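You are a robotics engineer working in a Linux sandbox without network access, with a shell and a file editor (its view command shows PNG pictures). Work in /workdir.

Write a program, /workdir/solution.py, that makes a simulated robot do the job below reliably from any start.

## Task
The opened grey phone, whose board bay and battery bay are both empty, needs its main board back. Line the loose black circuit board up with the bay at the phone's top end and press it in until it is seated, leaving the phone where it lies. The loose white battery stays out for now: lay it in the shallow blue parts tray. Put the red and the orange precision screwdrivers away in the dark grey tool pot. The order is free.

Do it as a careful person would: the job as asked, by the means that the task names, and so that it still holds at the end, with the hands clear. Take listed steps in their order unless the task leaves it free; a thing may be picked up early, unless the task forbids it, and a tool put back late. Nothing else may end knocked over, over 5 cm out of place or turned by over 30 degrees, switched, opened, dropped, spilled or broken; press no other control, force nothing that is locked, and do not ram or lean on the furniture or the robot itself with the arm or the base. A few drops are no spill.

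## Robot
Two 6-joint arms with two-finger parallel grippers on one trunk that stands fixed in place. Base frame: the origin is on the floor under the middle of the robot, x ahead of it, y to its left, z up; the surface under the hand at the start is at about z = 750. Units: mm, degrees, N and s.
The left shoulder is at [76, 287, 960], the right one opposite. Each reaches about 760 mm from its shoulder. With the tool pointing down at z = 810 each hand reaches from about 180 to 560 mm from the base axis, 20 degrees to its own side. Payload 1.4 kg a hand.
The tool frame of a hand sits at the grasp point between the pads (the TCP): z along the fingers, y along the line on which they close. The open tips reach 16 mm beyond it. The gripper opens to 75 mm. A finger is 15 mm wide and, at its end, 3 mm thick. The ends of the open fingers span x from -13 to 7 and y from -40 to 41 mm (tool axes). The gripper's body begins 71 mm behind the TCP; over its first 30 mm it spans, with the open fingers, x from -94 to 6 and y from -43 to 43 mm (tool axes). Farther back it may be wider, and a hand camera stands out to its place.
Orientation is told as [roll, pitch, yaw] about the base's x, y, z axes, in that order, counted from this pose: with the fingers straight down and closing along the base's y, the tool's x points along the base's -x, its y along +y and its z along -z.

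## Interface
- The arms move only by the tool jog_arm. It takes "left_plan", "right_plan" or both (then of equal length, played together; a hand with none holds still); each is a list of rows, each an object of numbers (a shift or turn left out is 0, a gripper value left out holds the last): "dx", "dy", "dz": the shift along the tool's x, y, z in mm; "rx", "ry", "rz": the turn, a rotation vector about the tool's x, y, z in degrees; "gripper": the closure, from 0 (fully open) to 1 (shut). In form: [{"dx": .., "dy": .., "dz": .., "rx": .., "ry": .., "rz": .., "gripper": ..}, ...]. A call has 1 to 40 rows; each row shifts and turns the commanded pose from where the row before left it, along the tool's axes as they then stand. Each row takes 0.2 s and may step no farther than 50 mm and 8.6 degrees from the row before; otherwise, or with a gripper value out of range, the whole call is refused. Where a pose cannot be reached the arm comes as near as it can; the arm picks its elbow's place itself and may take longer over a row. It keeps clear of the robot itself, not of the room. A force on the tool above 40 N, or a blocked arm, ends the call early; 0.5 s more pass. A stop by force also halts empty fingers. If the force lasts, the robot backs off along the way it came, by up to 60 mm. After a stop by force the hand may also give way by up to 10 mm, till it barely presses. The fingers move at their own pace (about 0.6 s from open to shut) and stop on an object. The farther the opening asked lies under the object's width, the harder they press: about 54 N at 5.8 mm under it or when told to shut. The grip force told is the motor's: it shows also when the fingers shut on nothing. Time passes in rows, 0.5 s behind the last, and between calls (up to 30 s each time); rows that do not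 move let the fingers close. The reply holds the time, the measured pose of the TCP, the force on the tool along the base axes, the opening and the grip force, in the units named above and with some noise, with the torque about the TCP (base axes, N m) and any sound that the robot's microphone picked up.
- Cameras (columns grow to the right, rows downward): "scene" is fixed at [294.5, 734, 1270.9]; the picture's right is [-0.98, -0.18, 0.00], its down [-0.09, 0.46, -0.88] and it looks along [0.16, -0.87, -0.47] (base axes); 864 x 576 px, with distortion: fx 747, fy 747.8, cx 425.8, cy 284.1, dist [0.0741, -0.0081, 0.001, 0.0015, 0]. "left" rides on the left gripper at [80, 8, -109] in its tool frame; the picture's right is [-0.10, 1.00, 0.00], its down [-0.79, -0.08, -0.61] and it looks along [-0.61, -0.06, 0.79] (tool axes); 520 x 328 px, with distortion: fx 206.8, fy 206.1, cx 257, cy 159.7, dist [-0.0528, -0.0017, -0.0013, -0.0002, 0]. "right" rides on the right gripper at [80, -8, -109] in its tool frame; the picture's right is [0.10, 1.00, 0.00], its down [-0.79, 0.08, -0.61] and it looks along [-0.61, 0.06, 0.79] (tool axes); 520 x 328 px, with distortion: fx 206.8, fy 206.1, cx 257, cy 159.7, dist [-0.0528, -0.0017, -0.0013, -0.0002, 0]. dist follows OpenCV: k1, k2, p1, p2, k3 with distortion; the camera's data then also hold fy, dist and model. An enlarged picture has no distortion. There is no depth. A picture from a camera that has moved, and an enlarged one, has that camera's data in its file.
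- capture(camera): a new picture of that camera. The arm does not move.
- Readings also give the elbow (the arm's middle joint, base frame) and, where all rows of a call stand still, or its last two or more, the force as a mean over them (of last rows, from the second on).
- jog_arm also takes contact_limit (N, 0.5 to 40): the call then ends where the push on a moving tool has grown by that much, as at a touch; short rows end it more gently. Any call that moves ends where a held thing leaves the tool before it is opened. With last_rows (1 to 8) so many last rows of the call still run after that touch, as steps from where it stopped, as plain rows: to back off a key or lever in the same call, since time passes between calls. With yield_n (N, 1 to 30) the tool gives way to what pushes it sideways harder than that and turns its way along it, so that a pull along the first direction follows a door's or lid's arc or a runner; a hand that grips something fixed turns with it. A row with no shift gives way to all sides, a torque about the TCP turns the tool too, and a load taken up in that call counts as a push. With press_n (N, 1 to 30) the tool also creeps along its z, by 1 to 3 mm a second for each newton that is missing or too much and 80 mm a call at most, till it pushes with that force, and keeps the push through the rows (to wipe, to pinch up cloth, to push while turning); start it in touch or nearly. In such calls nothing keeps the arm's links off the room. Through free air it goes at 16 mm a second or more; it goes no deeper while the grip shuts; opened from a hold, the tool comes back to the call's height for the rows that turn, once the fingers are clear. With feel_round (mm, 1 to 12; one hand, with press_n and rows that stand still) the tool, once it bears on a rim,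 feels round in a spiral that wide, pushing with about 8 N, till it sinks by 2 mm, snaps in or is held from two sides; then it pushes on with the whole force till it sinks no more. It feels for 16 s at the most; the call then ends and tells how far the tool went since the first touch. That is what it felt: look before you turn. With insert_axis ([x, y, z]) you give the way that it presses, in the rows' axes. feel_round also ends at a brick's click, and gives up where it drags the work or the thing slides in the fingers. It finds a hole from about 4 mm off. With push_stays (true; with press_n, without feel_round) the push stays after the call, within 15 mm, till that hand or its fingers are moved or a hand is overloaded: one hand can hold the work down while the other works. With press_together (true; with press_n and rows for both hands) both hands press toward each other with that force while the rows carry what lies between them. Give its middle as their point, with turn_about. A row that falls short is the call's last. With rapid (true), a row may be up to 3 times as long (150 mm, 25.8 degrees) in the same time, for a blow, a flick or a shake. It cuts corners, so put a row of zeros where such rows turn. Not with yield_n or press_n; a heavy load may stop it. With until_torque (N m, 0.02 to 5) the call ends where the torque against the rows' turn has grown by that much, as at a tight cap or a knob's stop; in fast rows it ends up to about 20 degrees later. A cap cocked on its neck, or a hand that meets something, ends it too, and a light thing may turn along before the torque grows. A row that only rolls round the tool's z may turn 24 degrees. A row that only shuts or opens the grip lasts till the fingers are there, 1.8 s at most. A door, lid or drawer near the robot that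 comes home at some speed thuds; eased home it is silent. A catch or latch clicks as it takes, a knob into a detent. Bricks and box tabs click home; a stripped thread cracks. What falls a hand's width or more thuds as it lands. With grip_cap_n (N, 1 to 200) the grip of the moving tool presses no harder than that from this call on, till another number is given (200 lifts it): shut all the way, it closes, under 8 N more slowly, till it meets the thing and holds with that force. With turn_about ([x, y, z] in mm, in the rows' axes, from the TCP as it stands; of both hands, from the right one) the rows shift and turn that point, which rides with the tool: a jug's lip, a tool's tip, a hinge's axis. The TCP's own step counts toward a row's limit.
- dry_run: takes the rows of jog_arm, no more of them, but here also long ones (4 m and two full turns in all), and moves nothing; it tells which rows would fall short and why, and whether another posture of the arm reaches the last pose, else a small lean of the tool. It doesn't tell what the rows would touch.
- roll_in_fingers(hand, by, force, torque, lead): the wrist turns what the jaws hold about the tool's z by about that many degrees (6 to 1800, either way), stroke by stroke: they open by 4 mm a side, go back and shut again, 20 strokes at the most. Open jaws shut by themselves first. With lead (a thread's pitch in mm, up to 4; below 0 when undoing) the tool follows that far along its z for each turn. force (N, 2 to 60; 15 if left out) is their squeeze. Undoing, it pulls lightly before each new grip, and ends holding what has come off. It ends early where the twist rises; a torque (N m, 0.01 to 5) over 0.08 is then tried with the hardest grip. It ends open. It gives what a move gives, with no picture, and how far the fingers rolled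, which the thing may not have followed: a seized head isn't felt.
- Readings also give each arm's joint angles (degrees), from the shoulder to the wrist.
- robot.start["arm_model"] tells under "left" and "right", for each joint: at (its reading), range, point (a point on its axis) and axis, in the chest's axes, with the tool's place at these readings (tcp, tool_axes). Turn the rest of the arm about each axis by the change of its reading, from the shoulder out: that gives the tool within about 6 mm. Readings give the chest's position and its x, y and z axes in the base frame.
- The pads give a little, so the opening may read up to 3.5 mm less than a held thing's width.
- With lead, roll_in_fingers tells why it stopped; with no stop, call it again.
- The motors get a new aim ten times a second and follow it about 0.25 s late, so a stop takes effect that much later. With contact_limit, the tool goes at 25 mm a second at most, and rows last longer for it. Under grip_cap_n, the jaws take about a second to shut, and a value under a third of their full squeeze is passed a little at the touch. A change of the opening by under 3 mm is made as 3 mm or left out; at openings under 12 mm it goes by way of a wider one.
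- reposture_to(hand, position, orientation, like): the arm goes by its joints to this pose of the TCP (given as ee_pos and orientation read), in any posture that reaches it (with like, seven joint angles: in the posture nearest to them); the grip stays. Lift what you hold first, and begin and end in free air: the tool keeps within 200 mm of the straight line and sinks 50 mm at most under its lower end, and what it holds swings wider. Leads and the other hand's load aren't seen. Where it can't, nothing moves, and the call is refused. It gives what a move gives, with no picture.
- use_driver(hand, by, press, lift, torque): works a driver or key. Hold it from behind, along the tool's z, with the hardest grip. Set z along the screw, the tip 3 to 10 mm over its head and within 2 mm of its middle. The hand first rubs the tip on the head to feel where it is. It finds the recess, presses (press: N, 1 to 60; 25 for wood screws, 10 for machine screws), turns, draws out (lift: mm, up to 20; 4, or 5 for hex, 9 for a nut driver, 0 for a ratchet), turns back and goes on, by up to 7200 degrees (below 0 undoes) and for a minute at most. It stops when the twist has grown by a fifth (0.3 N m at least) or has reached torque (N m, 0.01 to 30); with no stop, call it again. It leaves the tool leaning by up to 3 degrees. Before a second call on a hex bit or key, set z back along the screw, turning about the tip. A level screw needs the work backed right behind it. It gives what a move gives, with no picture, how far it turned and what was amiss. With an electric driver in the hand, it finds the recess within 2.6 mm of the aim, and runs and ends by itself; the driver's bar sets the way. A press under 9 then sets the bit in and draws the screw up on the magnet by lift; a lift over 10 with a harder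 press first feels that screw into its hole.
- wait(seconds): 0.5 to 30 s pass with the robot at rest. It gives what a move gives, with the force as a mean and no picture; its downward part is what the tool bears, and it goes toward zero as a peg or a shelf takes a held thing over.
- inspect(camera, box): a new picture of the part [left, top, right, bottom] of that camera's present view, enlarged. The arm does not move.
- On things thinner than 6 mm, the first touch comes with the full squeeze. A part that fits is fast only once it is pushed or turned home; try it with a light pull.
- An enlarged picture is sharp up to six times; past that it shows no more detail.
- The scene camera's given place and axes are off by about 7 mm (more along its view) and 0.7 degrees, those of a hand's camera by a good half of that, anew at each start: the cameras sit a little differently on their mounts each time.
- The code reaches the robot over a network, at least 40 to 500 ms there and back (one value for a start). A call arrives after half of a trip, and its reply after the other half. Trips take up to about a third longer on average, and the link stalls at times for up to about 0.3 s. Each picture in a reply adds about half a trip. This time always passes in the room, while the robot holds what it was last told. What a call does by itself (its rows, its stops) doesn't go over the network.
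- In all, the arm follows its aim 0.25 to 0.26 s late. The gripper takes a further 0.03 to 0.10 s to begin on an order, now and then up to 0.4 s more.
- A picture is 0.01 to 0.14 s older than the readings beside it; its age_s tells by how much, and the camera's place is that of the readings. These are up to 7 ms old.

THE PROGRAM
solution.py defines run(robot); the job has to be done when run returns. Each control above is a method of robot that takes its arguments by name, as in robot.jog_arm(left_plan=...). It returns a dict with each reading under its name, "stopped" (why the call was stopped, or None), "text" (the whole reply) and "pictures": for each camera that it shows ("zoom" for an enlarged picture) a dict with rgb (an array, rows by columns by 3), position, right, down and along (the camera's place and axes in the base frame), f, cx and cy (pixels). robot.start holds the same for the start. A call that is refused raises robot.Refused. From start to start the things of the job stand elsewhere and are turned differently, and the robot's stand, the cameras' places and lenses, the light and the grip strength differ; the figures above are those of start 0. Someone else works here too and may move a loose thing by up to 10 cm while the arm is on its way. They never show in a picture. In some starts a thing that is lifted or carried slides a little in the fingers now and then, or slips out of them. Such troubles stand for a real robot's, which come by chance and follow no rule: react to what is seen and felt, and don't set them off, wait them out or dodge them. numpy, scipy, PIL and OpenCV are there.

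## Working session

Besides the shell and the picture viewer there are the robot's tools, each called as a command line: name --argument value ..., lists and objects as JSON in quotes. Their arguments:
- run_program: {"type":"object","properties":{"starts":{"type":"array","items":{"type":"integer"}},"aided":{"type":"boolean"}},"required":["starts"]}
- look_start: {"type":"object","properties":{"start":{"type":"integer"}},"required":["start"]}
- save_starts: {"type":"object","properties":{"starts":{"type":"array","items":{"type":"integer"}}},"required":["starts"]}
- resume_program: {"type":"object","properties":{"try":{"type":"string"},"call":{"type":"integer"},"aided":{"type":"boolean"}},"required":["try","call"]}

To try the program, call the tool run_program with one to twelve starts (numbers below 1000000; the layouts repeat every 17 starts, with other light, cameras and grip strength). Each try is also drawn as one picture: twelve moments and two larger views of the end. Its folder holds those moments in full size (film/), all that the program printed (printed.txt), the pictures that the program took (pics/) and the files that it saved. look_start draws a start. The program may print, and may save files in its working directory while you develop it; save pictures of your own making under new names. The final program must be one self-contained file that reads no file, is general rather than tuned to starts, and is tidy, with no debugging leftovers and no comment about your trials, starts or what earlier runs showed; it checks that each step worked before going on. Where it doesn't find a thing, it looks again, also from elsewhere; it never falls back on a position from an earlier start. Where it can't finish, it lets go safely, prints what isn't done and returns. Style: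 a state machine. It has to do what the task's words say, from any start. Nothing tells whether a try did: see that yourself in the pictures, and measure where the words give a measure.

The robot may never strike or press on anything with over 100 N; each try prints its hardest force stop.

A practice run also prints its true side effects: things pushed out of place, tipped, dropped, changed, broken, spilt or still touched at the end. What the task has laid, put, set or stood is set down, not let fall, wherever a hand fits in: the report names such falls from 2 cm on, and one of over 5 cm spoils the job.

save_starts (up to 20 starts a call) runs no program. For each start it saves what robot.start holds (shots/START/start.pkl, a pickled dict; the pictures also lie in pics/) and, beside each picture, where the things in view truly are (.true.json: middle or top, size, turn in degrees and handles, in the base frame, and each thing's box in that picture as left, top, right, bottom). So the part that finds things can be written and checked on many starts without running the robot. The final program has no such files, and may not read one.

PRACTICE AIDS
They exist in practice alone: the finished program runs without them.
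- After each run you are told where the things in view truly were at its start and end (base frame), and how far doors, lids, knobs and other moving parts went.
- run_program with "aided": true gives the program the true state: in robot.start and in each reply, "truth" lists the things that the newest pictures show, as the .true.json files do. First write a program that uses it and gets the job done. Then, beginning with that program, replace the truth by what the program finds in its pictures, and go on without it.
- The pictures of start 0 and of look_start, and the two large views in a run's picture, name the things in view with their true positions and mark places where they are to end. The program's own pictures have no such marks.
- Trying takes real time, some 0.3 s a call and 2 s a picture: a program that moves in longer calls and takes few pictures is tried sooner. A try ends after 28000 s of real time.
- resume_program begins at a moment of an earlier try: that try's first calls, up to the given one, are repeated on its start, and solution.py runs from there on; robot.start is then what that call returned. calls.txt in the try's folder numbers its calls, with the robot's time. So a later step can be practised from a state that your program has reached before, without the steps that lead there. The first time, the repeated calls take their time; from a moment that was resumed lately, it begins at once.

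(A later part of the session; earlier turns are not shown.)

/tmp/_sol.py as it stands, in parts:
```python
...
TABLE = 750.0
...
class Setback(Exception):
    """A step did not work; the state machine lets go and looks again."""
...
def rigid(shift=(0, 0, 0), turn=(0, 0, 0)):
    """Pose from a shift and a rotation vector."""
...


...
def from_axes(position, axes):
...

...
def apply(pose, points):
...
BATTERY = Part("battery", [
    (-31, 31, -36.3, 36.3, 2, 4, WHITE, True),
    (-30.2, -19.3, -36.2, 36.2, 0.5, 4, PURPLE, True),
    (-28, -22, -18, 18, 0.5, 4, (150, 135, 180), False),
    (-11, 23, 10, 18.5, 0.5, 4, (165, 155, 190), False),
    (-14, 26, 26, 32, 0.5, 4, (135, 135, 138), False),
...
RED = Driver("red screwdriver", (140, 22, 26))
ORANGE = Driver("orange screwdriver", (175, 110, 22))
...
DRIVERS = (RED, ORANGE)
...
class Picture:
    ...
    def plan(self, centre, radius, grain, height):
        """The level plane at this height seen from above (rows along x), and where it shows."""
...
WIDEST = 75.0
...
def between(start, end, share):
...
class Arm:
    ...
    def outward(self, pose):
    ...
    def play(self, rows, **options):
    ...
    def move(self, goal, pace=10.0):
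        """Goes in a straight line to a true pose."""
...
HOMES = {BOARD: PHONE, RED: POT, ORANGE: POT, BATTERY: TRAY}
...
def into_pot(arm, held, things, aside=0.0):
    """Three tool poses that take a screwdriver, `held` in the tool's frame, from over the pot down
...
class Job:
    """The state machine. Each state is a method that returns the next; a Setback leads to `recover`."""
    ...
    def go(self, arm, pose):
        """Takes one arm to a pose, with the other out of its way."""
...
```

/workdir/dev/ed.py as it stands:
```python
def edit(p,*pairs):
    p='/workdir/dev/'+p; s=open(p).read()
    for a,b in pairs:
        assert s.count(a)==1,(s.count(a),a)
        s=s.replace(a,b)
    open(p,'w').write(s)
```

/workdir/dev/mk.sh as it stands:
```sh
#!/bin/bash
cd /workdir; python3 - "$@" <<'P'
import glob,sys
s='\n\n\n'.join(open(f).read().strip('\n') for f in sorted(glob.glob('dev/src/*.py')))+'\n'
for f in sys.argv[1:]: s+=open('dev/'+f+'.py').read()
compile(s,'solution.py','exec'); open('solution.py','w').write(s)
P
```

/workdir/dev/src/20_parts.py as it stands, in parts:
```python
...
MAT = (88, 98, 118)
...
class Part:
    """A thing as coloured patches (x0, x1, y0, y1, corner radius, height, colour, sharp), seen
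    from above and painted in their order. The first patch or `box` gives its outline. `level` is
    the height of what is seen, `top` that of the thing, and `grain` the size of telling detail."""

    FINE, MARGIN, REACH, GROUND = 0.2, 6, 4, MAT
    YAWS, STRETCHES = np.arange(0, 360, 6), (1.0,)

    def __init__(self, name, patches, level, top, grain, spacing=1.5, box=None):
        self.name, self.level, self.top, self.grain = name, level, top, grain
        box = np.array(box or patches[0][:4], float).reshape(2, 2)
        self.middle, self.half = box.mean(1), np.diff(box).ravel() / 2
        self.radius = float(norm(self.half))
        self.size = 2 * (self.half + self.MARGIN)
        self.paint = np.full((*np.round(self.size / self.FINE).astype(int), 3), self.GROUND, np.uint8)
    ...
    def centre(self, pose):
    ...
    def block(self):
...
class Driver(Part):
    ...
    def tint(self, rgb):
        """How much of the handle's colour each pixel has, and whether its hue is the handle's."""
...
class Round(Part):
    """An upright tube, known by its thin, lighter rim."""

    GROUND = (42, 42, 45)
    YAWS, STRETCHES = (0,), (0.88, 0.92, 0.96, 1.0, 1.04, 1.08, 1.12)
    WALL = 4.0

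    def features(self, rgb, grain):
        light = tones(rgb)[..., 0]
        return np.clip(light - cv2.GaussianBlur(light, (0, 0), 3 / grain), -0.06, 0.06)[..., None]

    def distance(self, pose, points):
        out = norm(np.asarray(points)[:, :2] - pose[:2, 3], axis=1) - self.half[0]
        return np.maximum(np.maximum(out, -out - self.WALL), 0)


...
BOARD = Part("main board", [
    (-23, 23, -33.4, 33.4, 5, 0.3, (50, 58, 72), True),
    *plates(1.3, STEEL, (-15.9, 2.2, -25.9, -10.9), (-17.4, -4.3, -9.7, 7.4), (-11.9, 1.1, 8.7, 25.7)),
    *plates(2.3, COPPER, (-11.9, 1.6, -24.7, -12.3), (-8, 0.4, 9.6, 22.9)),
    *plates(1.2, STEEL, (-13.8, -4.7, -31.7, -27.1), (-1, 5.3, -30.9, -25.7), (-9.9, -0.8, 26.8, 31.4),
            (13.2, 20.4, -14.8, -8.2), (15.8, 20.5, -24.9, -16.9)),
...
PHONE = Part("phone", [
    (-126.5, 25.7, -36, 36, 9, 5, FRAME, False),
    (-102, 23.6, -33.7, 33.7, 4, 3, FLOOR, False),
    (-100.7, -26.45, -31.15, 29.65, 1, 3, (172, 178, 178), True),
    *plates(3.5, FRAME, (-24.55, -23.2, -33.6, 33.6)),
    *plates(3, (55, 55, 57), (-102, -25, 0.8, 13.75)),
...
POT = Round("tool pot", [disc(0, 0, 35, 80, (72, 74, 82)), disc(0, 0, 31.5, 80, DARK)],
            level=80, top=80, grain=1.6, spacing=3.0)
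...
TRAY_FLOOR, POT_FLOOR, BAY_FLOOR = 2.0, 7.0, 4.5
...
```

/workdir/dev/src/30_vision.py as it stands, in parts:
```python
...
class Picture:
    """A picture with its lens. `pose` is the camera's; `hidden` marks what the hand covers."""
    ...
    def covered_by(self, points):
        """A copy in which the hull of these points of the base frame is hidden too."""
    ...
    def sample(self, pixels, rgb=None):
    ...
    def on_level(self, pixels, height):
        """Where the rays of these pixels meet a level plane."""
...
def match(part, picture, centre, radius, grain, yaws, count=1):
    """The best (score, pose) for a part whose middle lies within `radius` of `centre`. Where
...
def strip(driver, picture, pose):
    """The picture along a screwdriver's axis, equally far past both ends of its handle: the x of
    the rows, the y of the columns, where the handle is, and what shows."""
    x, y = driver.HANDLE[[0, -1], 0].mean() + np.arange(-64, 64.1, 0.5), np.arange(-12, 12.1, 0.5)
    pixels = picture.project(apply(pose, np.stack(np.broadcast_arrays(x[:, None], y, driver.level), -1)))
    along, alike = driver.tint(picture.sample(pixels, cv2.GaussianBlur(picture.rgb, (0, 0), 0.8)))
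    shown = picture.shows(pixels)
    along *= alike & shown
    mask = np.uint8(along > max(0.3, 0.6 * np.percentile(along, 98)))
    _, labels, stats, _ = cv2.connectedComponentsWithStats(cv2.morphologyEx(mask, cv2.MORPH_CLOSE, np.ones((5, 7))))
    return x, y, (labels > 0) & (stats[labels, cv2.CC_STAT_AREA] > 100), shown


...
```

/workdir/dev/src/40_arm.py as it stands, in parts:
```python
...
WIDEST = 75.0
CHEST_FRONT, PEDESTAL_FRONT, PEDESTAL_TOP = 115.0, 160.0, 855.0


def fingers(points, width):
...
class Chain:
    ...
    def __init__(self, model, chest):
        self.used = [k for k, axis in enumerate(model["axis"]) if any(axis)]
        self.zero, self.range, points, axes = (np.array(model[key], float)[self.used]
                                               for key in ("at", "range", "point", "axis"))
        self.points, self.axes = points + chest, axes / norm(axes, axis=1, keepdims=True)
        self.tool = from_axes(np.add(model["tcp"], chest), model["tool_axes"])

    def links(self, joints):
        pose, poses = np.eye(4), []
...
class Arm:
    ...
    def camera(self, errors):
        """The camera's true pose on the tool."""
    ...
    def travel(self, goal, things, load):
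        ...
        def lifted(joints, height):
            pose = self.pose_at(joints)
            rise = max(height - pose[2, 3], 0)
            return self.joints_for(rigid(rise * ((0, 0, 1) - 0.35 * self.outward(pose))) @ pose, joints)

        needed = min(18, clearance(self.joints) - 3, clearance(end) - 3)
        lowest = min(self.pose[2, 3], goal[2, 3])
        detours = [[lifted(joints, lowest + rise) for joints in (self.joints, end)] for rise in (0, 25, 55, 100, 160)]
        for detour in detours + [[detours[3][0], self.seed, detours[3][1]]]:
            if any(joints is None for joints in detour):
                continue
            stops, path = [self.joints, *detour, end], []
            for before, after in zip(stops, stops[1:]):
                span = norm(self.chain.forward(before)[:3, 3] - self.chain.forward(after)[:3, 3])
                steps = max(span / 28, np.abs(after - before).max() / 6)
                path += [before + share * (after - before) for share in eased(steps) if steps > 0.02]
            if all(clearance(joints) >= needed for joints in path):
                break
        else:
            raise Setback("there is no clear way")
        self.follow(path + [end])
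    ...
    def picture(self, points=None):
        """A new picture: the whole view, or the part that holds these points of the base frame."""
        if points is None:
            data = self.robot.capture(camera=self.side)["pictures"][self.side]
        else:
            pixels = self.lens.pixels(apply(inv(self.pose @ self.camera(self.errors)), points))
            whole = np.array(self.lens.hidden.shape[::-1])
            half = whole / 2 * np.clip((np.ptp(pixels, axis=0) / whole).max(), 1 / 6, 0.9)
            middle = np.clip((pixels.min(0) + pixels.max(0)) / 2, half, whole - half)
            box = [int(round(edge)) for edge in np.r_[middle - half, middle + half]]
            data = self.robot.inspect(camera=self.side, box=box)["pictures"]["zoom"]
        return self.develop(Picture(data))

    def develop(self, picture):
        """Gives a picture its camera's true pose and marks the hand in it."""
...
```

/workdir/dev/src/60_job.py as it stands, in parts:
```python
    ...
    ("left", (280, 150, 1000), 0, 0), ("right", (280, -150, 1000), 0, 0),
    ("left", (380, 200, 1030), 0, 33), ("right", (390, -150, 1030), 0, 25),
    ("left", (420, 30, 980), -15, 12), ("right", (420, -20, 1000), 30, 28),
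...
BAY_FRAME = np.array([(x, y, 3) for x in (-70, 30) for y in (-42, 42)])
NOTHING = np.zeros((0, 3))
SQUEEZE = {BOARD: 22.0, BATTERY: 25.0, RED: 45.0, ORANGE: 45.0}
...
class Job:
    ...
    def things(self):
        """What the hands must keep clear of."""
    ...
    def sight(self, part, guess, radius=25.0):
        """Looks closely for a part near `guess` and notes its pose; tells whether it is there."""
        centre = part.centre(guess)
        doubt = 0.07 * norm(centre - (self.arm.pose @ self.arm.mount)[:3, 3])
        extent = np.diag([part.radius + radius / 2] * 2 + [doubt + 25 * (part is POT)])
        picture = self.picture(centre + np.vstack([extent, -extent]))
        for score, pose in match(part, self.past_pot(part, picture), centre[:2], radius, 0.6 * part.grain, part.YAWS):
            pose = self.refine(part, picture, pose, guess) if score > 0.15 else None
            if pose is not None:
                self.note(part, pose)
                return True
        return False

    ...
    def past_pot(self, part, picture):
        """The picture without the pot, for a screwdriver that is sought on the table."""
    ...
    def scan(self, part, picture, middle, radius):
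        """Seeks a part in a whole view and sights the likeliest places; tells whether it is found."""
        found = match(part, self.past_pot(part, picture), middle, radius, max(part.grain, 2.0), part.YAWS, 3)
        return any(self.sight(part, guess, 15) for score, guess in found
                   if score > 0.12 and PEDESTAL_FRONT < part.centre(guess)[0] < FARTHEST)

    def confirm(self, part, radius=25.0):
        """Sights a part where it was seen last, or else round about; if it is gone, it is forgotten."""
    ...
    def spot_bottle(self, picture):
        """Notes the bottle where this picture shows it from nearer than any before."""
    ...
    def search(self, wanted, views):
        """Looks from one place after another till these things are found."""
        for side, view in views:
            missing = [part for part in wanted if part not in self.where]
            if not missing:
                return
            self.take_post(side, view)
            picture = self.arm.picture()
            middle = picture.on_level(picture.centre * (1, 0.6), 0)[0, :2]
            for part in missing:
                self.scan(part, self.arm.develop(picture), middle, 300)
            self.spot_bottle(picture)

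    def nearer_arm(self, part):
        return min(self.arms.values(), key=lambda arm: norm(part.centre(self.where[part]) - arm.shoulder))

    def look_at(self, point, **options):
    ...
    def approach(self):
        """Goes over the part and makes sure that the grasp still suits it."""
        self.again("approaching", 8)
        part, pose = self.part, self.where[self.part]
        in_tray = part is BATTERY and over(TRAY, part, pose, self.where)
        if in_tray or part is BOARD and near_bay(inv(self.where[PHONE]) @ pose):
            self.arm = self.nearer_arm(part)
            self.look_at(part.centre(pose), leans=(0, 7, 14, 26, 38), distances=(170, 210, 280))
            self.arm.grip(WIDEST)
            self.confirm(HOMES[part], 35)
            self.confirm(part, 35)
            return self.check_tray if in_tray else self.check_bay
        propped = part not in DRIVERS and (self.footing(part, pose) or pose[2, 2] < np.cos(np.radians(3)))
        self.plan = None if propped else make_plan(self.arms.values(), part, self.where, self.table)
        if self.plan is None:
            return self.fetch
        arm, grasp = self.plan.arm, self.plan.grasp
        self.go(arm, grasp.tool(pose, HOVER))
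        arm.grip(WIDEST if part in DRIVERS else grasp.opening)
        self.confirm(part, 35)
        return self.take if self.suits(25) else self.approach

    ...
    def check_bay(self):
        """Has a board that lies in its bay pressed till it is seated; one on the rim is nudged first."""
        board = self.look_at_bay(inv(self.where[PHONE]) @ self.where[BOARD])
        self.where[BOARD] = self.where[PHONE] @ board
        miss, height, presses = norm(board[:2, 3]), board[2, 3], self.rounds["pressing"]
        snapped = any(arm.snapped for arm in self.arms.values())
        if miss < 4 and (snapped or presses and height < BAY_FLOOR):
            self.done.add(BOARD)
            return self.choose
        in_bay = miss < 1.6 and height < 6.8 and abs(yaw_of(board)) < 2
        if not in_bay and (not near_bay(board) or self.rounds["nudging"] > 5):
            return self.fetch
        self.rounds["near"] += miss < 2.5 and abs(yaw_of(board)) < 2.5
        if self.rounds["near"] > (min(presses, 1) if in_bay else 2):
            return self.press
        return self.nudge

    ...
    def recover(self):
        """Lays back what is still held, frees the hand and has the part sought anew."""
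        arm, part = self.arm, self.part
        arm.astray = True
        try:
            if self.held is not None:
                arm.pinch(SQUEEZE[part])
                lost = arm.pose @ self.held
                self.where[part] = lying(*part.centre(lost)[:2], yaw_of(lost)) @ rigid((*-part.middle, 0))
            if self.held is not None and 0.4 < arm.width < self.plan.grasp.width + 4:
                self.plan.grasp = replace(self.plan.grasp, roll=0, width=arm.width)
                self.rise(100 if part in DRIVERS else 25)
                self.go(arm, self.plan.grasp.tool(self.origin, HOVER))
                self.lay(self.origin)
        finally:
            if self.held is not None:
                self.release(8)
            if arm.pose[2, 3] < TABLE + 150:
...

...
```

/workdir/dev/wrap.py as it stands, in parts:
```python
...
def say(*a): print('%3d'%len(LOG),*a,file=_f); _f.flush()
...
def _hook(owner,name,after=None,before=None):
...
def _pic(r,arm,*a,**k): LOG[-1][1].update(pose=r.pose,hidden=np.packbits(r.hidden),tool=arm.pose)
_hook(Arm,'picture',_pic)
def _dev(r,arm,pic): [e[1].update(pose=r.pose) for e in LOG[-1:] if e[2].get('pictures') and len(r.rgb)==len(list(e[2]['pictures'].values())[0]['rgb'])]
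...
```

View /workdir/view/a.png

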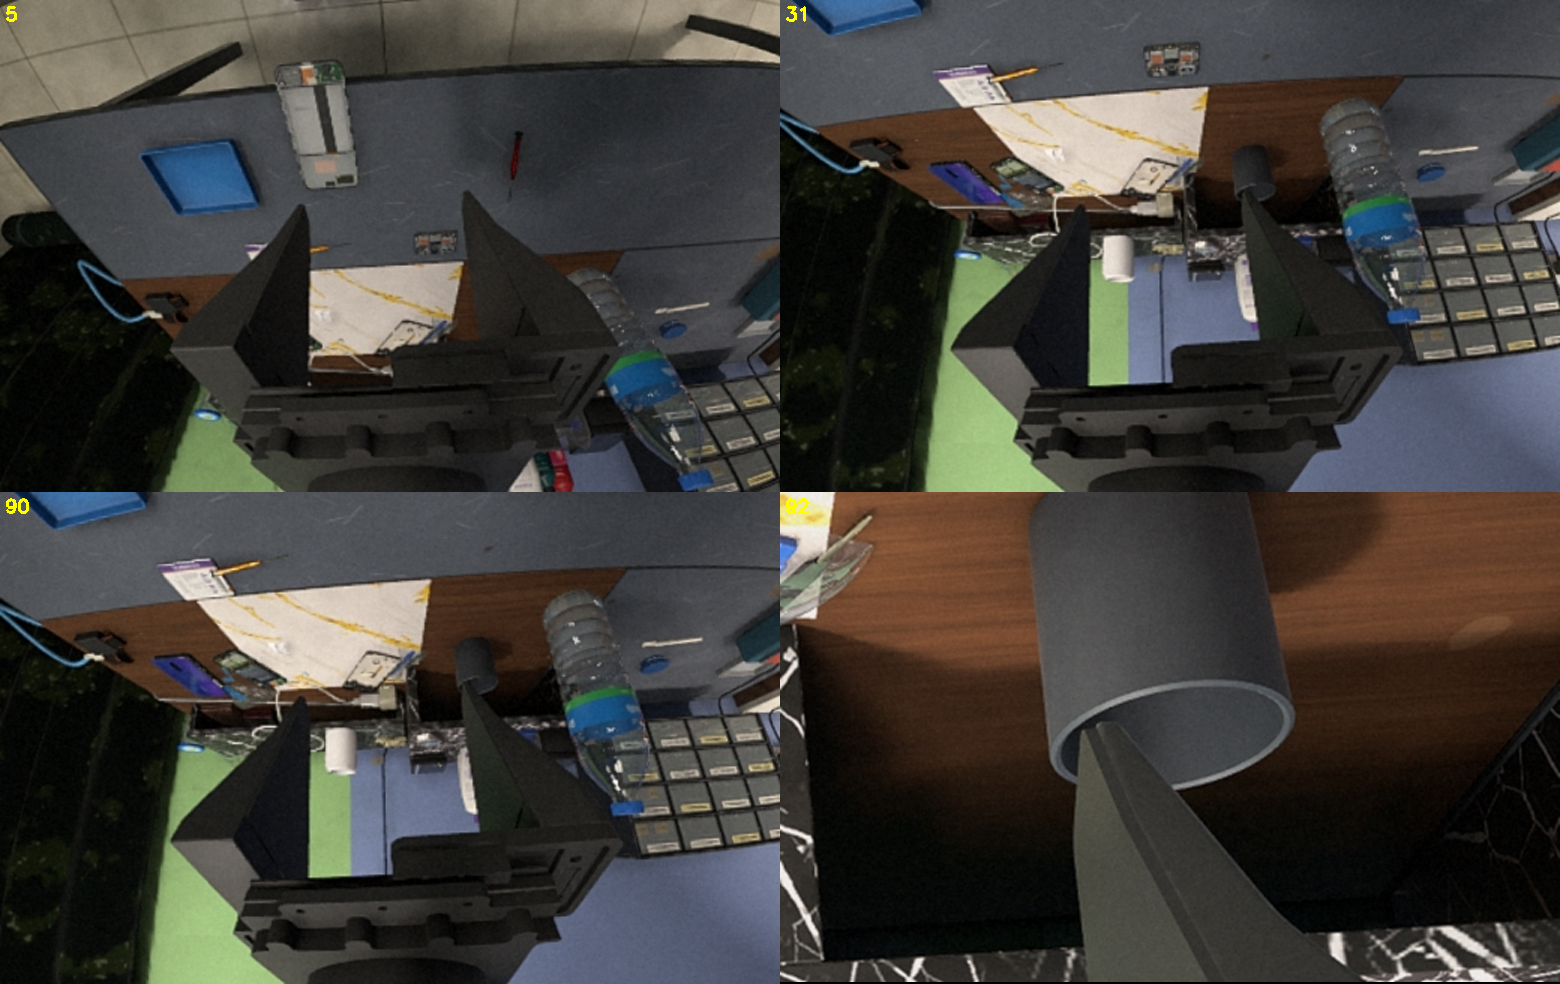

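```bash
cd /workdir/dev; cat > /tmp/e.py <<'E'
import sys; sys.path.insert(0,'/workdir/dev')
from ed import edit
edit('src/30_vision.py',
('''    along, alike = driver.tint(picture.sample(pixels, cv2.GaussianBlur(picture.rgb, (0, 0), 0.8)))
''','''    rgb = picture.sample(pixels, cv2.GaussianBlur(picture.rgb, (0, 0), 0.8))
    ground = cv2.blur(np.median(rgb.mean(-1), axis=1)[:, None], (1, 7))
    along, alike = driver.tint(rgb * np.clip(70 / (ground[..., None] + 2), 1, 4))
'''))
edit('src/40_arm.py',
('''        self.tool = from_axes(np.add(model["tcp"], chest), model["tool_axes"])
''','''        self.tool = from_axes(np.add(model["tcp"], chest), model["tool_axes"])
        self.range[0, 1] = min(self.range[0, 1], ACROSS_CHEST)
'''),
('''CHEST_FRONT, PEDESTAL_FRONT, PEDESTAL_TOP = 115.0, 160.0, 855.0
''','''CHEST_FRONT, PEDESTAL_FRONT, PEDESTAL_TOP = 115.0, 160.0, 855.0
ACROSS_CHEST = 68.0
'''),
('''        for detour in detours + [[detours[3][0], self.seed, detours[3][1]]]:
            if any(joints is None for joints in detour):
                continue
            stops, path = [self.joints, *detour, end], []
''','''        tucked = [np.r_[min(joints[0], self.seed[0]), self.seed[1:5], joints[5]] for joints in (self.joints, end)]
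        for detour in detours + [[first, *tucked, last] for first, last in detours]:
            stops, path = [joints for joints in (self.joints, *detour, end) if joints is not None], []
'''),
('''            data = self.robot.capture(camera=self.side)["pictures"][self.side]
        else:
            pixels = self.lens.pixels(apply(inv(self.pose @ self.camera(self.errors)), points))
            whole = np.array(self.lens.hidden.shape[::-1])
            half = whole / 2 * np.clip((np.ptp(pixels, axis=0) / whole).max(), 1 / 6, 0.9)
            middle = np.clip((pixels.min(0) + pixels.max(0)) / 2, half, whole - half)
            box = [int(round(edge)) for edge in np.r_[middle - half, middle + half]]
            data = self.robot.inspect(camera=self.side, box=box)["pictures"]["zoom"]
        return self.develop(Picture(data))
''','''            return self.develop(Picture(self.robot.capture(camera=self.side)["pictures"][self.side]))
        pixels = self.lens.pixels(apply(inv(self.pose @ self.camera(self.errors)), points))
        shares = pixels / self.lens.hidden.shape[::-1]
        return self.enlarged((shares.min(0) + shares.max(0)) / 2, np.ptp(shares, axis=0).max())

    def enlarged(self, middle, size):
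        """A new picture of a part of the view, whose middle and size are shares of the whole."""
        half = np.clip(size, 1 / 6, 0.9) / 2
        middle, whole = np.clip(middle, half, 1 - half), self.lens.hidden.shape[::-1]
        box = [int(round(edge)) for edge in np.r_[(middle - half) * whole, (middle + half) * whole]]
        return self.develop(Picture(self.robot.inspect(camera=self.side, box=box)["pictures"]["zoom"]))
'''))
edit('src/60_job.py',
('''("left", (380, 200, 1030), 0, 33), ("right", (390, -150, 1030), 0, 25),''','''("left", (380, 200, 1030), 0, 39), ("right", (390, -150, 1030), 0, 30),'''),
('''NOTHING = np.zeros((0, 3))''','''TILES = ((0.5, 0.28), (0.22, 0.28), (0.78, 0.28))
NOTHING = np.zeros((0, 3))'''),
('''        picture = self.picture(centre + np.vstack([extent, -extent]))
        for score, pose in match(part, self.past_pot(part, picture), centre[:2], radius, 0.6 * part.grain, part.YAWS):
''','''        picture = self.picture(centre + np.vstack([extent, -extent]))
        if part is PHONE and BOARD in self.things():
            picture = picture.covered_by(apply(self.where[BOARD], BOARD.block()))
        for score, pose in match(part, self.past_pot(part, picture), centre[:2], radius, 0.6 * part.grain, part.YAWS):
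'''),
('''                   if score > 0.12 and PEDESTAL_FRONT''','''                   if score > part.LIKELY and PEDESTAL_FRONT'''),
('''            middle = picture.on_level(picture.centre * (1, 0.6), 0)[0, :2]
            for part in missing:
                self.scan(part, self.arm.develop(picture), middle, 300)
            self.spot_bottle(picture)
''','''            middle = picture.on_level(picture.centre * (1, 0.6), 0)[0, :2]
            for part in missing:
                self.scan(part, self.arm.develop(picture), middle, 300)
            self.spot_bottle(picture)
            for tile in TILES:
                if POT in wanted and POT not in self.where:
                    self.scan(POT, self.arm.enlarged(tile, 0.45), middle, 350)
'''),
('''            self.confirm(HOMES[part], 35)
            self.confirm(part, 35)
            return self.check_tray if in_tray else self.check_bay
''','''            self.confirm(part, 35)
            self.confirm(HOMES[part], 35)
            return self.check_tray if in_tray else self.check_bay
'''),
('''(snapped or presses and height < BAY_FLOOR)''','''(snapped or presses > 1 and height < BAY_FLOOR)'''),
('''0.4 < arm.width <''','''1.5 < arm.width <'''),
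)
edit('src/20_parts.py',
('''    FINE, MARGIN, REACH, GROUND = 0.2, 6, 4, MAT
''','''    FINE, MARGIN, REACH, GROUND, LIKELY = 0.2, 6, 4, MAT, 0.12
'''),
('''    GROUND = (42, 42, 45)
''','''    GROUND, LIKELY = (42, 42, 45), 0.24
'''))
edit('wrap.py',("_hook(Arm,'picture',_pic)","_hook(Arm,'picture',_pic); _hook(Arm,'enlarged',_pic)"))
E
python3 /tmp/e.py; cat d3.py | head -40
```

```text
from lib import *
def feats(driver, picture, pose):
    start, end = driver.HANDLE[[0, -1], 0]
    for _ in range(3):
        x, y, handle, shown = strip(driver, picture, pose)
        widths = handle.sum(1) / 2
        rows = np.flatnonzero(widths >= 2)
        whole = rows[shown[rows][:, np.abs(y) < 5].all(1)]
        if len(whole) < 36: return
        middles = handle[whole] @ y / (2 * widths[whole])
        slope, offset = np.polyfit(x[whole], middles, 1)
        shifts = [x[row] - place for row, way, place in ((rows[0], -4, start), (rows[-1], 4, end))
                  if 0 <= row + way < len(x) and shown[row + way, np.abs(y) < 3].all()]
        if not shifts: return
        pose = pose @ rigid((0, offset, 0), (0, 0, heading((1, slope)))) @ rigid((np.mean(shifts), 0, 0))
    return pose,np.std(middles - slope * x[whole] - offset),shifts[-1]-shifts[0],np.median(widths[whole]),np.std(widths[whole]),len(whole)/2,len(shifts)
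out=[]
for run in sys.argv[1:]:
    L=load(run); T={}
    for i,(n,k,r) in enumerate(L):
        for t in r.get('truth',[]):
            if 'centre' in t: T[t['name']]=t
        if k.get('thing','').endswith('driver') and 'guess' in k:
            pic=picof(L[i]); part=PARTS[k['thing']]; t=T.get(part.name.replace(' ',' precision '))
            m=match(part,pic,part.centre(k['guess'])[:2],25,0.6*part.grain,part.YAWS)
            if not m or m[0][0]<0.15 or t is None: continue
            s,pose=m[0]; f=feats(part,pic,pose); d=norm(part.centre(pose)[:2]-t['centre'][:2])
            out.append((d<50,run,i+1,part.name[:3],s,f and np.array(f[1:])))
tr=[o for o in out if o[0]]; F=np.array([[o[4],*o[5]] for o in tr if o[5] is not None])
print('true',len(tr),'none',[(o[1],o[2]) for o in tr if o[5] is None]); print('score std dlen w wstd len ends'); print(np.percentile(F,[0,5,50,95,100],axis=0))
fa=[o for o in out if not o[0]]; print('false',len(fa))
for o in fa:
    if o[5] is not None and o[5][0]<1.0: print(*o[1:4],'%.2f'%o[4],o[5])
```

```bash
cd /workdir/dev; python3 d3.py 016_start19 016_start21 018_start20 018_start22 018_start23 018_start24 019_start22 019_start42 019_start43 019_start44 019_start45 019_start46; sed -i 's|rgb \* np.clip(70 / (ground\[..., None\] + 2), 1, 4)|rgb * np.clip(70 / (ground[..., None] + 2), 1, 1)|' src/30_vision.py;  python3 d3.py 016_start19 016_start21 018_start20 018_start22 018_start23 018_start24 019_start22 019_start42 019_start43 019_start44 019_start45 019_start46; sed -i 's|+ 2), 1, 1)|+ 2), 1, 4)|' src/30_vision.py; grep -n "np.clip(70" src/30_vision.py
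```

```text
true 166 none [('016_start19', 286), ('018_start23', 14), ('019_start42', 12)]
score std dlen w wstd len ends
[[  0.57   0.03 -14.5    5.     0.61  23.     1.  ]
 [  0.8    0.05  -9.5    5.5    0.68  49.5    2.  ]
 [  0.88   0.1   -3.5    5.5    0.91  55.5    2.  ]
 [  0.93   0.27   3.     6.5    1.22  62.5    2.  ]
 [  0.96   0.59   6.5    8.     1.58  66.     2.  ]]
false 73
016_start19 22 ora 0.85 [ 0.08 -7.5   6.5   1.09 52.    2.  ]
016_start19 132 ora 0.86 [ 0.11 -8.    6.5   1.04 51.5   2.  ]
016_start19 153 ora 0.86 [ 0.12 -7.5   6.5   1.02 52.    2.  ]
016_start19 196 ora 0.86 [ 0.09 -8.    6.5   1.04 51.5   2.  ]
016_start19 217 ora 0.86 [ 0.07 -8.    6.5   1.11 51.5   2.  ]
016_start19 238 ora 0.86 [ 0.12 -8.    6.5   1.06 51.5   2.  ]
019_start22 72 red 0.62 [ 0.15  0.    5.5   0.7  34.5   1.  ]
019_start42 136 ora 0.64 [ 0.86  0.    6.    3.49 91.    1.  ]
true 166 none [('016_start19', 286), ('018_start23', 14), ('019_start42', 12)]
score std dlen w wstd len ends
[[  0.57   0.   -22.     4.5    0.6   23.     1.  ]
 [  0.8    0.05 -10.95   5.5    0.67  44.     2.  ]
 [  0.88   0.1   -4.     5.5    0.89  55.5    2.  ]
 [  0.93   0.29   3.     6.5    1.19  62.5    2.  ]
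 [  0.96   0.56   7.     8.     1.51  66.5    2.  ]]
false 73
016_start19 22 ora 0.85 [ 0.08 -7.5   6.5   1.1  52.    2.  ]
016_start19 132 ora 0.86 [ 0.1  -8.    6.5   1.06 51.5   2.  ]
016_start19 153 ora 0.86 [ 0.12 -7.5   6.5   1.02 52.    2.  ]
016_start19 196 ora 0.86 [ 0.09 -8.    6.5   1.02 51.5   2.  ]
016_start19 217 ora 0.86 [ 0.1  -8.    6.5   1.05 51.5   2.  ]
016_start19 238 ora 0.86 [ 0.1  -8.    6.5   1.09 51.5   2.  ]
019_start22 72 red 0.62 [ 0.13  0.    5.5   0.77 34.    1.  ]
019_start42 136 ora 0.64 [ 0.86  0.    6.    3.49 91.    1.  ]
206:    along, alike = driver.tint(rgb * np.clip(70 / (ground[..., None] + 2), 1, 4))
```

```bash
cd /workdir/dev; cat > inj.py <<'E'


# ---------------------------------------------------------------- DEV ONLY: own test faults
_rng=[None]; _used=set()
KINDS=dict(B=['offset','high','far'],T=['rim','rim','way'],D=['beside','look','way'])
_kind={}
def _drop(job,what):
    say('PRINT INJECT',what,job.part.name); _used.add(job.part)
    job.arm.play([{"gripper": float(np.clip(1-(job.arm.width+12)/WIDEST,0,1))},{},{}])
    job.arm.astray=True
    raise Setback('injected')
def _due(job,kind):
    if _rng[0] is None:
        _rng[0]=np.random.default_rng(int(abs(sum(job.robot.start['left_ee_pos'])+7*sum(job.robot.start['right_ee_pos']))*10))
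        for p,k in ((BOARD,'B'),(BATTERY,'T'),(RED,'D'),(ORANGE,'D')): _kind[p]=_rng[0].choice(KINDS[k]) if KINDS[k] else None
    return job.held is not None and job.part not in _used and _kind[job.part]==kind
def _dir(r): a=_rng[0].uniform(0,2*np.pi); return np.array([r*np.cos(a),r*np.sin(a),0])
def _shift(job,d,yaw=0):
    p=job.arm.pose; c=rigid(p[:3,3]); job.arm.move(rigid(d)@c@rigid(turn=(0,0,yaw))@inv(c)@p)
_rel=Job.release
def _release(job,spare):
    if job.part is BOARD and spare==11 and _due(job,'offset'):
        d=_dir(_rng[0].uniform(3,7))+(0,0,2); y=_rng[0].uniform(-4,4); _shift(job,d,y); _used.add(BOARD); say('PRINT INJECT offset',d,y)
    _rel(job,spare)
Job.release=_release
_bay=Job.look_at_bay
def _look(job,g):
    if _due(job,'high'): d=_dir(_rng[0].uniform(5,15)); _shift(job,d,_rng[0].uniform(-8,8)); _drop(job,('high',d))
    if _due(job,'far'): d=_dir(_rng[0].uniform(20,45)); _shift(job,d,_rng[0].uniform(-15,15)); _drop(job,('far',d))
    return _bay(job,g)
Job.look_at_bay=_look
_lay=Job.lay
def _l(job,pose):
    if job.part is BATTERY and job.plan.stop is None and _due(job,'rim'):
        d=_dir(_rng[0].uniform(20,45)); _shift(job,d-(0,0,10)); _drop(job,('rim',d))
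    _lay(job,pose)
Job.lay=_l
_go=Job.go
def _g(job,arm,pose):
    if _due(job,'way'):
        p=between(arm.pose,pose,_rng[0].uniform(0.3,0.8)); p[2,3]=max(p[2,3],arm.pose[2,3]+25)
        try: _go(job,arm,p)
        except Setback: pass
        else: _drop(job,'way')
    _go(job,arm,pose)
Job.go=_g
_hand=Job.look_in_hand
def _hh(job):
    if job.part in DRIVERS and job.arm.pose[2,3]>TABLE+90:
        if _due(job,'look'): _drop(job,'look')
        if _due(job,'beside'):
            a=into_pot(job.arm,job.held,job.things())[0]; d=-job.arm.outward(a)*_rng[0].uniform(45,70)+_dir(15)
            job.go(job.arm,rigid(d)@a); _drop(job,('beside',d))
    return _hand(job)
Job.look_in_hand=_hh
E
./mk.sh wrap inj
```

```text
(no output)
```

run_program --starts '[47,48,49,50,55,62]' --aided true

```text
start 47: the program ran to its end; ended at 249 s after 285 calls; force stops 0; side effects: none; picture: runs/020_start47/film.png
truly, at the start (base frame, mm): red precision screwdriver middle [399.0, 206.0, 754.0], turned -90.0 degrees; grey tool pot middle [596.0, 254.0, 790.0], turned -73.0 degrees; orange precision screwdriver middle [514.0, -70.0, 755.0], turned -8.0 degrees; white phone battery middle [530.0, -149.0, 752.0], turned 0.0 degrees; blue parts tray top [407.0, -206.0, 752.0], turned -44.0 degrees; opened grey phone middle [332.0, -30.0, 753.0], turned -90.0 degrees; loudspeaker module middle [268.0, -50.0, 754.0], turned -90.0 degrees; blue parts tray middle [407.0, -206.0, 758.0], turned -40.0 degrees; black main board middle [519.0, 110.0, 752.0], turned -90.0 degrees; blue bottle cap middle [638.0, 379.0, 1061.0], turned -50.0 degrees; large water bottle middle [638.0, 379.0, 907.0], turned -50.0 degrees
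truly, at the end (base frame, mm): red precision screwdriver middle [399.0, 206.0, 754.0], turned -90.0 degrees; grey tool pot middle [596.0, 254.0, 790.0], turned -73.0 degrees; orange precision screwdriver middle [514.0, -70.0, 755.0], turned -8.0 degrees; white phone battery middle [530.0, -149.0, 752.0], turned 0.0 degrees; blue parts tray top [407.0, -206.0, 752.0], turned -44.0 degrees; opened grey phone middle [319.0, -38.0, 753.0], turned -93.0 degrees; loudspeaker module middle [254.0, -54.0, 754.0], turned -93.0 degrees; black main board middle [377.0, -34.0, 758.0], turned -101.0 degrees; blue bottle cap middle [638.0, 379.0, 1061.0], turned -50.0 degrees; blue parts tray middle [407.0, -206.0, 758.0], turned -40.0 degrees
survey: a pose is out of reach
line_up: injected
fetch: a pose is out of reach
recover: the main board is not where it was
fetch: a pose is out of reach
recover: the main board is not where it was
locate: a pose is out of reach
locate: a pose is out of reach
locate: a pose is out of reach
locate: a pose is out of reach
locate: a pose is out of reach
locate: a pose is out of reach
fetch: the battery can't be reached
recover: the battery is not where it was
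locate: a pose is out of reach
locate: a pose is out of reach
fetch: a pose is out of reach
recover: the main board is not where it was
fetch: a pose is out of reach
recover: the main board is not where it was
fetch: a pose is out of reach
recover: the main board is not where it was
locate: a pose is out of reach
locate: a pose is out of reach
locate: a pose is out of reach
locate: a pose is out of reach
locate: a pose is out of reach
locate: a pose is out of reach
locate: a pose is out of reach
locate: a pose is out of reach
locate: a pose is out of reach
fetch: a pose is out of reach
recover: the main board is not where it was
locate: a pose is out of reach
locate: a pose is out of reach
locate: a pose is out of reach
the left arm stays where it is: a pose is out of reach
the main board is not seated in the phone; the red screwdriver is not in the pot; the orange screwdriver is not in the pot; the battery is not in the tray

start 48: the program ran to its end; ended at 588 s after 430 calls; force stops 0; side effects: none; picture: runs/020_start48/film.png
truly, at the start (base frame, mm): red precision screwdriver middle [349.0, 206.0, 754.0], turned -90.0 degrees; grey tool pot middle [567.0, 181.0, 790.0], turned -178.0 degrees; orange precision screwdriver middle [464.0, -71.0, 755.0], turned -8.0 degrees; white phone battery middle [480.0, -149.0, 752.0], turned 0.0 degrees; blue parts tray top [332.0, -296.0, 752.0], turned -85.0 degrees; opened grey phone middle [282.0, -30.0, 753.0], turned -90.0 degrees; loudspeaker module middle [218.0, -50.0, 754.0], turned -90.0 degrees; blue parts tray middle [332.0, -296.0, 758.0], turned -81.0 degrees; blue bottle cap middle [588.0, 379.0, 1061.0], turned -50.0 degrees; large water bottle middle [588.0, 379.0,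 907.0], turned -50.0 degrees; black main board middle [469.0, 110.0, 752.0], turned -90.0 degrees; short side strap middle [572.0, -359.0, 757.0]; used tissue wad middle [646.0, -101.0, 753.0]; black head mount plate middle [574.0, -395.0, 758.0], turned -86.0 degrees
truly, at the end (base frame, mm): red precision screwdriver middle [573.0, 178.0, 796.0], turned 60.0 degrees; grey tool pot middle [571.0, 181.0, 790.0], turned -177.0 degrees; orange precision screwdriver middle [574.0, 186.0, 796.0], turned 21.0 degrees; white phone battery middle [329.0, -298.0, 756.0], turned -172.0 degrees; blue parts tray top [330.0, -296.0, 752.0], turned -85.0 degrees; opened grey phone middle [285.0, -32.0, 753.0], turned -90.0 degrees; blue parts tray middle [330.0, -296.0, 758.0], turned -82.0 degrees; blue bottle cap middle [588.0, 379.0, 1061.0], turned -50.0 degrees; large water bottle middle [588.0, 379.0, 907.0], turned -50.0 degrees
truly, parts that move: clear swing hood turns from 0 (shut) to 72 (open) degrees: -0 at the start, -0 to -0 on the way, -0 at the end; grey phone power key slides from 0 (shut) to 1 (open) mm: -0 at the start, -0 to -0 on the way, -0 at the end; watch bracelet end turns from 0 (shut) to 100 (open) degrees: -0 at the start, -0 to -0 on the way, -0 at the end
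line_up: injected
stand_in_pot: injected
recover: the red screwdriver is not where it was
stand_in_pot: injected
recover: the orange screwdriver is not where it was
lay_in_tray: injected
all is done

start 49: the program ran to its end; ended at 753 s after 545 calls; force stops 0; side effects: blue tray was pushed out of place; picture: runs/020_start49/film.png
truly, at the start (base frame, mm): red precision screwdriver middle [299.0, 206.0, 754.0], turned -90.0 degrees; grey tool pot middle [518.0, 208.0, 790.0], turned 102.0 degrees; orange precision screwdriver middle [414.0, -71.0, 755.0], turned -8.0 degrees; white phone battery middle [430.0, -149.0, 752.0], turned 0.0 degrees; blue parts tray top [301.0, -267.0, 752.0], turned -77.0 degrees; opened grey phone middle [232.0, -30.0, 753.0], turned -90.0 degrees; blue parts tray middle [301.0, -267.0, 758.0], turned -74.0 degrees; black main board middle [419.0, 110.0, 752.0], turned -90.0 degrees; loudspeaker module middle [168.0, -50.0, 754.0], turned -90.0 degrees; blue bottle cap middle [538.0, 379.0, 1061.0], turned -50.0 degrees; large water bottle middle [538.0, 379.0, 907.0], turned -50.0 degrees; short side strap middle [522.0, -359.0, 757.0]; used tissue wad middle [596.0, -101.0, 753.0]; green main board middle [616.0, -200.0, 755.0], turned 112.0 degrees; black head mount plate middle [524.0, -395.0, 758.0], turned -86.0 degrees; black head strap middle [568.0, -397.0, 759.0]
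truly, at the end (base frame, mm): red precision screwdriver middle [535.0, 215.0, 796.0], turned 119.0 degrees; grey tool pot middle [531.0, 208.0, 790.0], turned 102.0 degrees; orange precision screwdriver middle [526.0, 213.0, 796.0], turned -29.0 degrees; white phone battery middle [374.0, -229.0, 768.0], turned -163.0 degrees; blue parts tray top [355.0, -257.0, 752.0], turned -75.0 degrees; opened grey phone middle [256.0, -34.0, 753.0], turned -86.0 degrees; blue bottle cap middle [538.0, 379.0, 1061.0], turned -50.0 degrees; large water bottle middle [538.0, 379.0, 907.0], turned -50.0 degrees; blue parts tray middle [355.0, -257.0, 758.0], turned -71.0 degrees; black head mount plate middle [524.0, -395.0, 758.0], turned -86.0 degrees; short side strap middle [522.0, -359.0, 757.0]
truly, parts that move: clear swing hood turns from 0 (shut) to 72 (open) degrees: -0 at the start, -0 to -0 on the way, -0 at the end; grey phone power key slides from 0 (shut) to 1 (open) mm: -0 at the start, -0 to -0 on the way, -0 at the end; watch bracelet end turns from 0 (shut) to 100 (open) degrees: -0 at the start, -0 to -0 on the way, -0 at the end
line_up: injected
stand_in_pot: injected
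recover: the red screwdriver is not where it was
lay_nearer: injected
lay_in_tray: injected
lay_in_tray: the tray is out of reach
lay_in_tray: the tray is out of reach
take: stopped in row 5 (right hand): the held thing left the tool; the commanded pose is now the measured one
take: stopped in row 5 (right hand): the held thing left the tool; the commanded pose is now the measured one
lay_in_tray: the tray is out of reach
lay_in_tray: the tray is out of reach
the battery is not in the tray

start 50: the program ran to its end; ended at 894 s after 671 calls; force stops 0; side effects: phone was pushed out of place; picture: runs/020_start50/film.png
truly, at the start (base frame, mm): red precision screwdriver middle [349.0, 256.0, 754.0], turned -90.0 degrees; grey tool pot middle [530.0, 299.0, 790.0], turned -48.0 degrees; orange precision screwdriver middle [464.0, -21.0, 755.0], turned -8.0 degrees; white phone battery middle [480.0, -99.0, 752.0], turned 0.0 degrees; blue parts tray top [313.0, -138.0, 752.0], turned 41.0 degrees; opened grey phone middle [282.0, 20.0, 753.0], turned -90.0 degrees; loudspeaker module middle [218.0, 0.0, 754.0], turned -90.0 degrees; blue parts tray middle [313.0, -138.0, 758.0], turned 44.0 degrees; black main board middle [469.0, 160.0, 752.0], turned -90.0 degrees; blue bottle cap middle [588.0, 429.0, 1061.0], turned -50.0 degrees; large water bottle middle [588.0, 429.0, 907.0], turned -50.0 degrees
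truly, at the end (base frame, mm): red precision screwdriver middle [536.0, 294.0, 796.0], turned 27.0 degrees; grey tool pot middle [534.0, 299.0, 790.0], turned -48.0 degrees; orange precision screwdriver middle [535.0, 303.0, 796.0], turned 84.0 degrees; white phone battery middle [341.0, -128.0, 768.0], turned -44.0 degrees; blue parts tray top [313.0, -138.0, 752.0], turned 41.0 degrees; opened grey phone middle [338.0, 32.0, 753.0], turned -93.0 degrees; blue bottle cap middle [588.0, 429.0, 1061.0], turned -50.0 degrees; large water bottle middle [588.0, 429.0, 907.0], turned -50.0 degrees
truly, parts that move: clear swing hood turns from 0 (shut) to 72 (open) degrees: -0 at the start, -0 to -0 on the way, -0 at the end; watch bracelet end turns from 0 (shut) to 100 (open) degrees: -0 at the start, -0 to -0 on the way, -0 at the end; grey phone power key slides from 0 (shut) to 1 (open) mm: -0 at the start, -0 to -0 on the way, -0 at the end
line_up: injected
fetch: the main board is not where it was
take: the main board is not in the fingers
lay_nearer: injected
stand_in_pot: injected
recover: the orange screwdriver is not where it was
lay_in_tray: injected
approach: the tray is not where it was
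recover: the battery is not where it was
approach: the tray is not where it was
take: the main board is not in the fingers
take: the main board is not in the fingers
take: the main board is not in the fingers
approach: the tray is not where it was
approach: the tray is not where it was
approach: the tray is not where it was
take: the main board is not in the fingers
approach: the tray is not where it was
the main board is not seated in the phone; the battery is not in the tray

start 55: the program ran to its end; ended at 1254 s after 846 calls; force stops 0; side effects: none; picture: runs/020_start55/film.png
truly, at the start (base frame, mm): red precision screwdriver middle [499.0, 256.0, 754.0], turned -90.0 degrees; grey tool pot middle [734.0, 286.0, 790.0], turned 53.0 degrees; orange precision screwdriver middle [614.0, -21.0, 755.0], turned -8.0 degrees; white phone battery middle [630.0, -99.0, 752.0], turned 0.0 degrees; blue parts tray top [533.0, -227.0, 752.0], turned -140.0 degrees; opened grey phone middle [432.0, 20.0, 753.0], turned -90.0 degrees; loudspeaker module middle [368.0, 0.0, 754.0], turned -90.0 degrees; blue parts tray middle [533.0, -227.0, 758.0], turned -137.0 degrees
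truly, at the end (base frame, mm): red precision screwdriver middle [738.0, 282.0, 796.0], turned -125.0 degrees; grey tool pot middle [735.0, 287.0, 790.0], turned 53.0 degrees; orange precision screwdriver middle [736.0, 290.0, 796.0], turned 164.0 degrees; white phone battery middle [539.0, -226.0, 756.0], turned -46.0 degrees; blue parts tray top [551.0, -215.0, 752.0], turned -140.0 degrees; opened grey phone middle [440.0, 19.0, 753.0], turned -90.0 degrees
truly, parts that move: grey phone power key slides from 0 (shut) to 1 (open) mm: -0 at the start, -0 to -0 on the way, -0 at the end; clear swing hood turns from 0 (shut) to 72 (open) degrees: -0 at the start, -0 to -0 on the way, -0 at the end; watch bracelet end turns from 0 (shut) to 100 (open) degrees: -0 at the start, -0 to -0 on the way, -0 at the end
line_up: injected
approach: a pose is out of reach
press: stopped in row 2 (left hand): the arm was blocked (hand on something outside); the commanded pose is now the measured one
lay_nearer: injected
stand_in_pot: injected
recover: the orange screwdriver is not where it was
approach: the orange screwdriver is not where it was
approach: the orange screwdriver is not where it was
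lay_in_tray: injected
approach: the orange screwdriver is not where it was
approach: the orange screwdriver is not where it was
approach: the orange screwdriver is not where it was
all is done

start 62: the program ran to its end; ended at 847 s after 579 calls; force stops 0; side effects: phone was pushed out of place; picture: runs/020_start62/film.png
truly, at the start (base frame, mm): red precision screwdriver middle [399.0, 306.0, 754.0], turned -90.0 degrees; grey tool pot middle [735.0, 345.0, 790.0], turned -101.0 degrees; orange precision screwdriver middle [514.0, 30.0, 755.0], turned -8.0 degrees; white phone battery middle [530.0, -49.0, 752.0], turned 0.0 degrees; blue parts tray top [377.0, -94.0, 752.0], turned 88.0 degrees; opened grey phone middle [332.0, 70.0, 753.0], turned -90.0 degrees; blue parts tray middle [377.0, -94.0, 758.0], turned 92.0 degrees; black head mount plate middle [624.0, -294.0, 758.0], turned -86.0 degrees; short side strap middle [622.0, -259.0, 757.0]; loudspeaker module middle [268.0, 50.0, 754.0], turned -90.0 degrees; black head strap middle [668.0, -296.0, 759.0]; light blue taped cable middle [636.0, -453.0, 713.0]; black main board middle [519.0, 210.0, 752.0], turned -90.0 degrees; purple back cover middle [765.0, -214.0, 758.0], turned 89.0 degrees; green main board middle [716.0, -100.0, 755.0], turned 112.0 degrees; dark blue phone middle [764.0, -205.0, 754.0], turned 90.0 degrees
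truly, at the end (base frame, mm): red precision screwdriver middle [729.0, 425.0, 754.0], turned 148.0 degrees; grey tool pot middle [736.0, 345.0, 790.0], turned -101.0 degrees; orange precision screwdriver middle [732.0, 352.0, 796.0], turned 73.0 degrees; white phone battery middle [367.0, -86.0, 756.0], turned -177.0 degrees; blue parts tray top [356.0, -70.0, 752.0], turned 89.0 degrees; opened grey phone middle [364.0, 123.0, 753.0], turned -82.0 degrees
truly, parts that move: clear swing hood turns from 0 (shut) to 72 (open) degrees: -0 at the start, -0 to -0 on the way, -0 at the end; watch bracelet end turns from 0 (shut) to 100 (open) degrees: -0 at the start, -0 to -0 on the way, -0 at the end; grey phone power key slides from 0 (shut) to 1 (open) mm: -0 at the start, -0 to -0 on the way, -0 at the end
stand_in_pot: injected
recover: the red screwdriver is not where it was
fetch: the red screwdriver can't be reached
fetch: the red screwdriver can't be reached
stand_in_pot: injected
fetch: the battery can't be reached
recover: the battery is not where it was
lay_in_tray: injected
fetch: the red screwdriver can't be reached
recover: the red screwdriver is not where it was
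fetch: the red screwdriver can't be reached
fetch: the red screwdriver can't be reached
fetch: the red screwdriver can't be reached
the red screwdriver is not in the pot
```

```bash
cd /workdir; awk '$1<=75' runs/020_start47/dev.txt | grep -v "wide\|bottle" | cut -c1-190 | tail -42
```

```text
 26 TAKE main board
 28   sight l main board OK m 0.78 sup 0.89 sh 1.00 [540.3 106.1 750.0 | 0.0 0.0 1.2]err [21.3 -3.9] true [519, 110, 752] y-90 t0
 30   touch [-0.2  3.1 -1.1] [1.8, -0.9, 6.1]
 33   hand True m 0.66 sup 0.87 sh 0.91 w 64.0 [1.4 0.2 0.6 | 0.2 0.2 -0.1] err [18.3 -2.5] true [511, 116, 782] y-90 t1
 33 LINE_UP main board
 35   sight l phone OK m 0.37 sup 0.99 sh 0.65 [388.4 -48.1 750.0 | 0.0 0.0 -2.1]err [19.  -8.2] true [319, -38, 753] y-93 t0
 37 PRINT INJECT ('high', array([ 3.6, 14.6,  0. ])) main board
 38 PRINT line_up: injected
 38 RECOVER main board
 40   release [394.7 -36.2 790.5 | -0.6 -7.1 -8.8] 0.0
 45   sight l main board OK m 0.69 sup 0.85 sh 1.00 [391.8 -35.6 754.0 | -0.1 0.4 -9.2]err [14.8 -1.6] true [377, -34, 758] y-101 t0
 45 LOCATE main board
 45 APPROACH main board
 45 FETCH main board
 45   drag [60.  -1.5  0. ] [392.7 -34.9 771.5 | 0.0 0.0 38.5]
 45 PRINT fetch: a pose is out of reach
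 45 RECOVER main board
 47   sight r main board NO m -1.00 None [391.8 -35.6 755.5]
 49   sight r main board NO m 0.25 sup 0.05 sh 0.64 [ 459.8 -189.6  751.5]
 50   sight r main board NO m 0.24 sup 0.08 sh 0.92 [ 507.8 -201.6  751.5]
 50 PRINT recover: the main board is not where it was
 50 LOCATE main board
 53   sight l main board OK m 0.63 sup 0.86 sh 0.96 [394.0 -24.8 754.0 | 0.4 0.8 -9.3]err [17.   9.2] true [377, -34, 758] y-101 t0
 53 APPROACH main board
 53 FETCH main board
 53   drag [-44.3  78.4   0. ] [395.0 -24.0 771.5 | 0.0 0.0 39.5]
 53 PRINT fetch: a pose is out of reach
 53 RECOVER main board
 55   sight r main board NO m -1.00 None [394.  -24.8 755.5]
 57   sight r main board NO m 0.25 sup 0.05 sh 0.61 [ 460.  -190.8  751.5]
 58   sight r main board NO m 0.25 sup 0.09 sh 0.88 [ 502.  -186.8  751.5]
 58 PRINT recover: the main board is not where it was
 58 LOCATE red screwdriver
 61   sight l tool pot NO m 0.19 sup 0.14 sh 1.00 [ 372.8 -112.6  830. ]
 64   sight l tool pot NO m 0.18 sup 0.16 sh 1.00 [ 374.8 -114.6  830. ]
 65 PRINT locate: a pose is out of reach
 65 RECOVER red screwdriver
 67   sight l red screwdriver OK m 0.90 None [358.4 206.1 750.0 | 0.0 0.0 5.5]err [10.2  5. ] true [399, 206, 754] y-90 t88
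 67 LOCATE red screwdriver
 71   sight l tool pot NO m 0.18 sup 0.12 sh 1.00 [ 373.2 -114.9  830. ]
 72   sight l tool pot NO m 0.14 None [229.2  59.1 830. ]
 75   sight l tool pot NO m 0.18 sup 0.14 sh 1.00 [ 373.2 -112.9  830. ]
```

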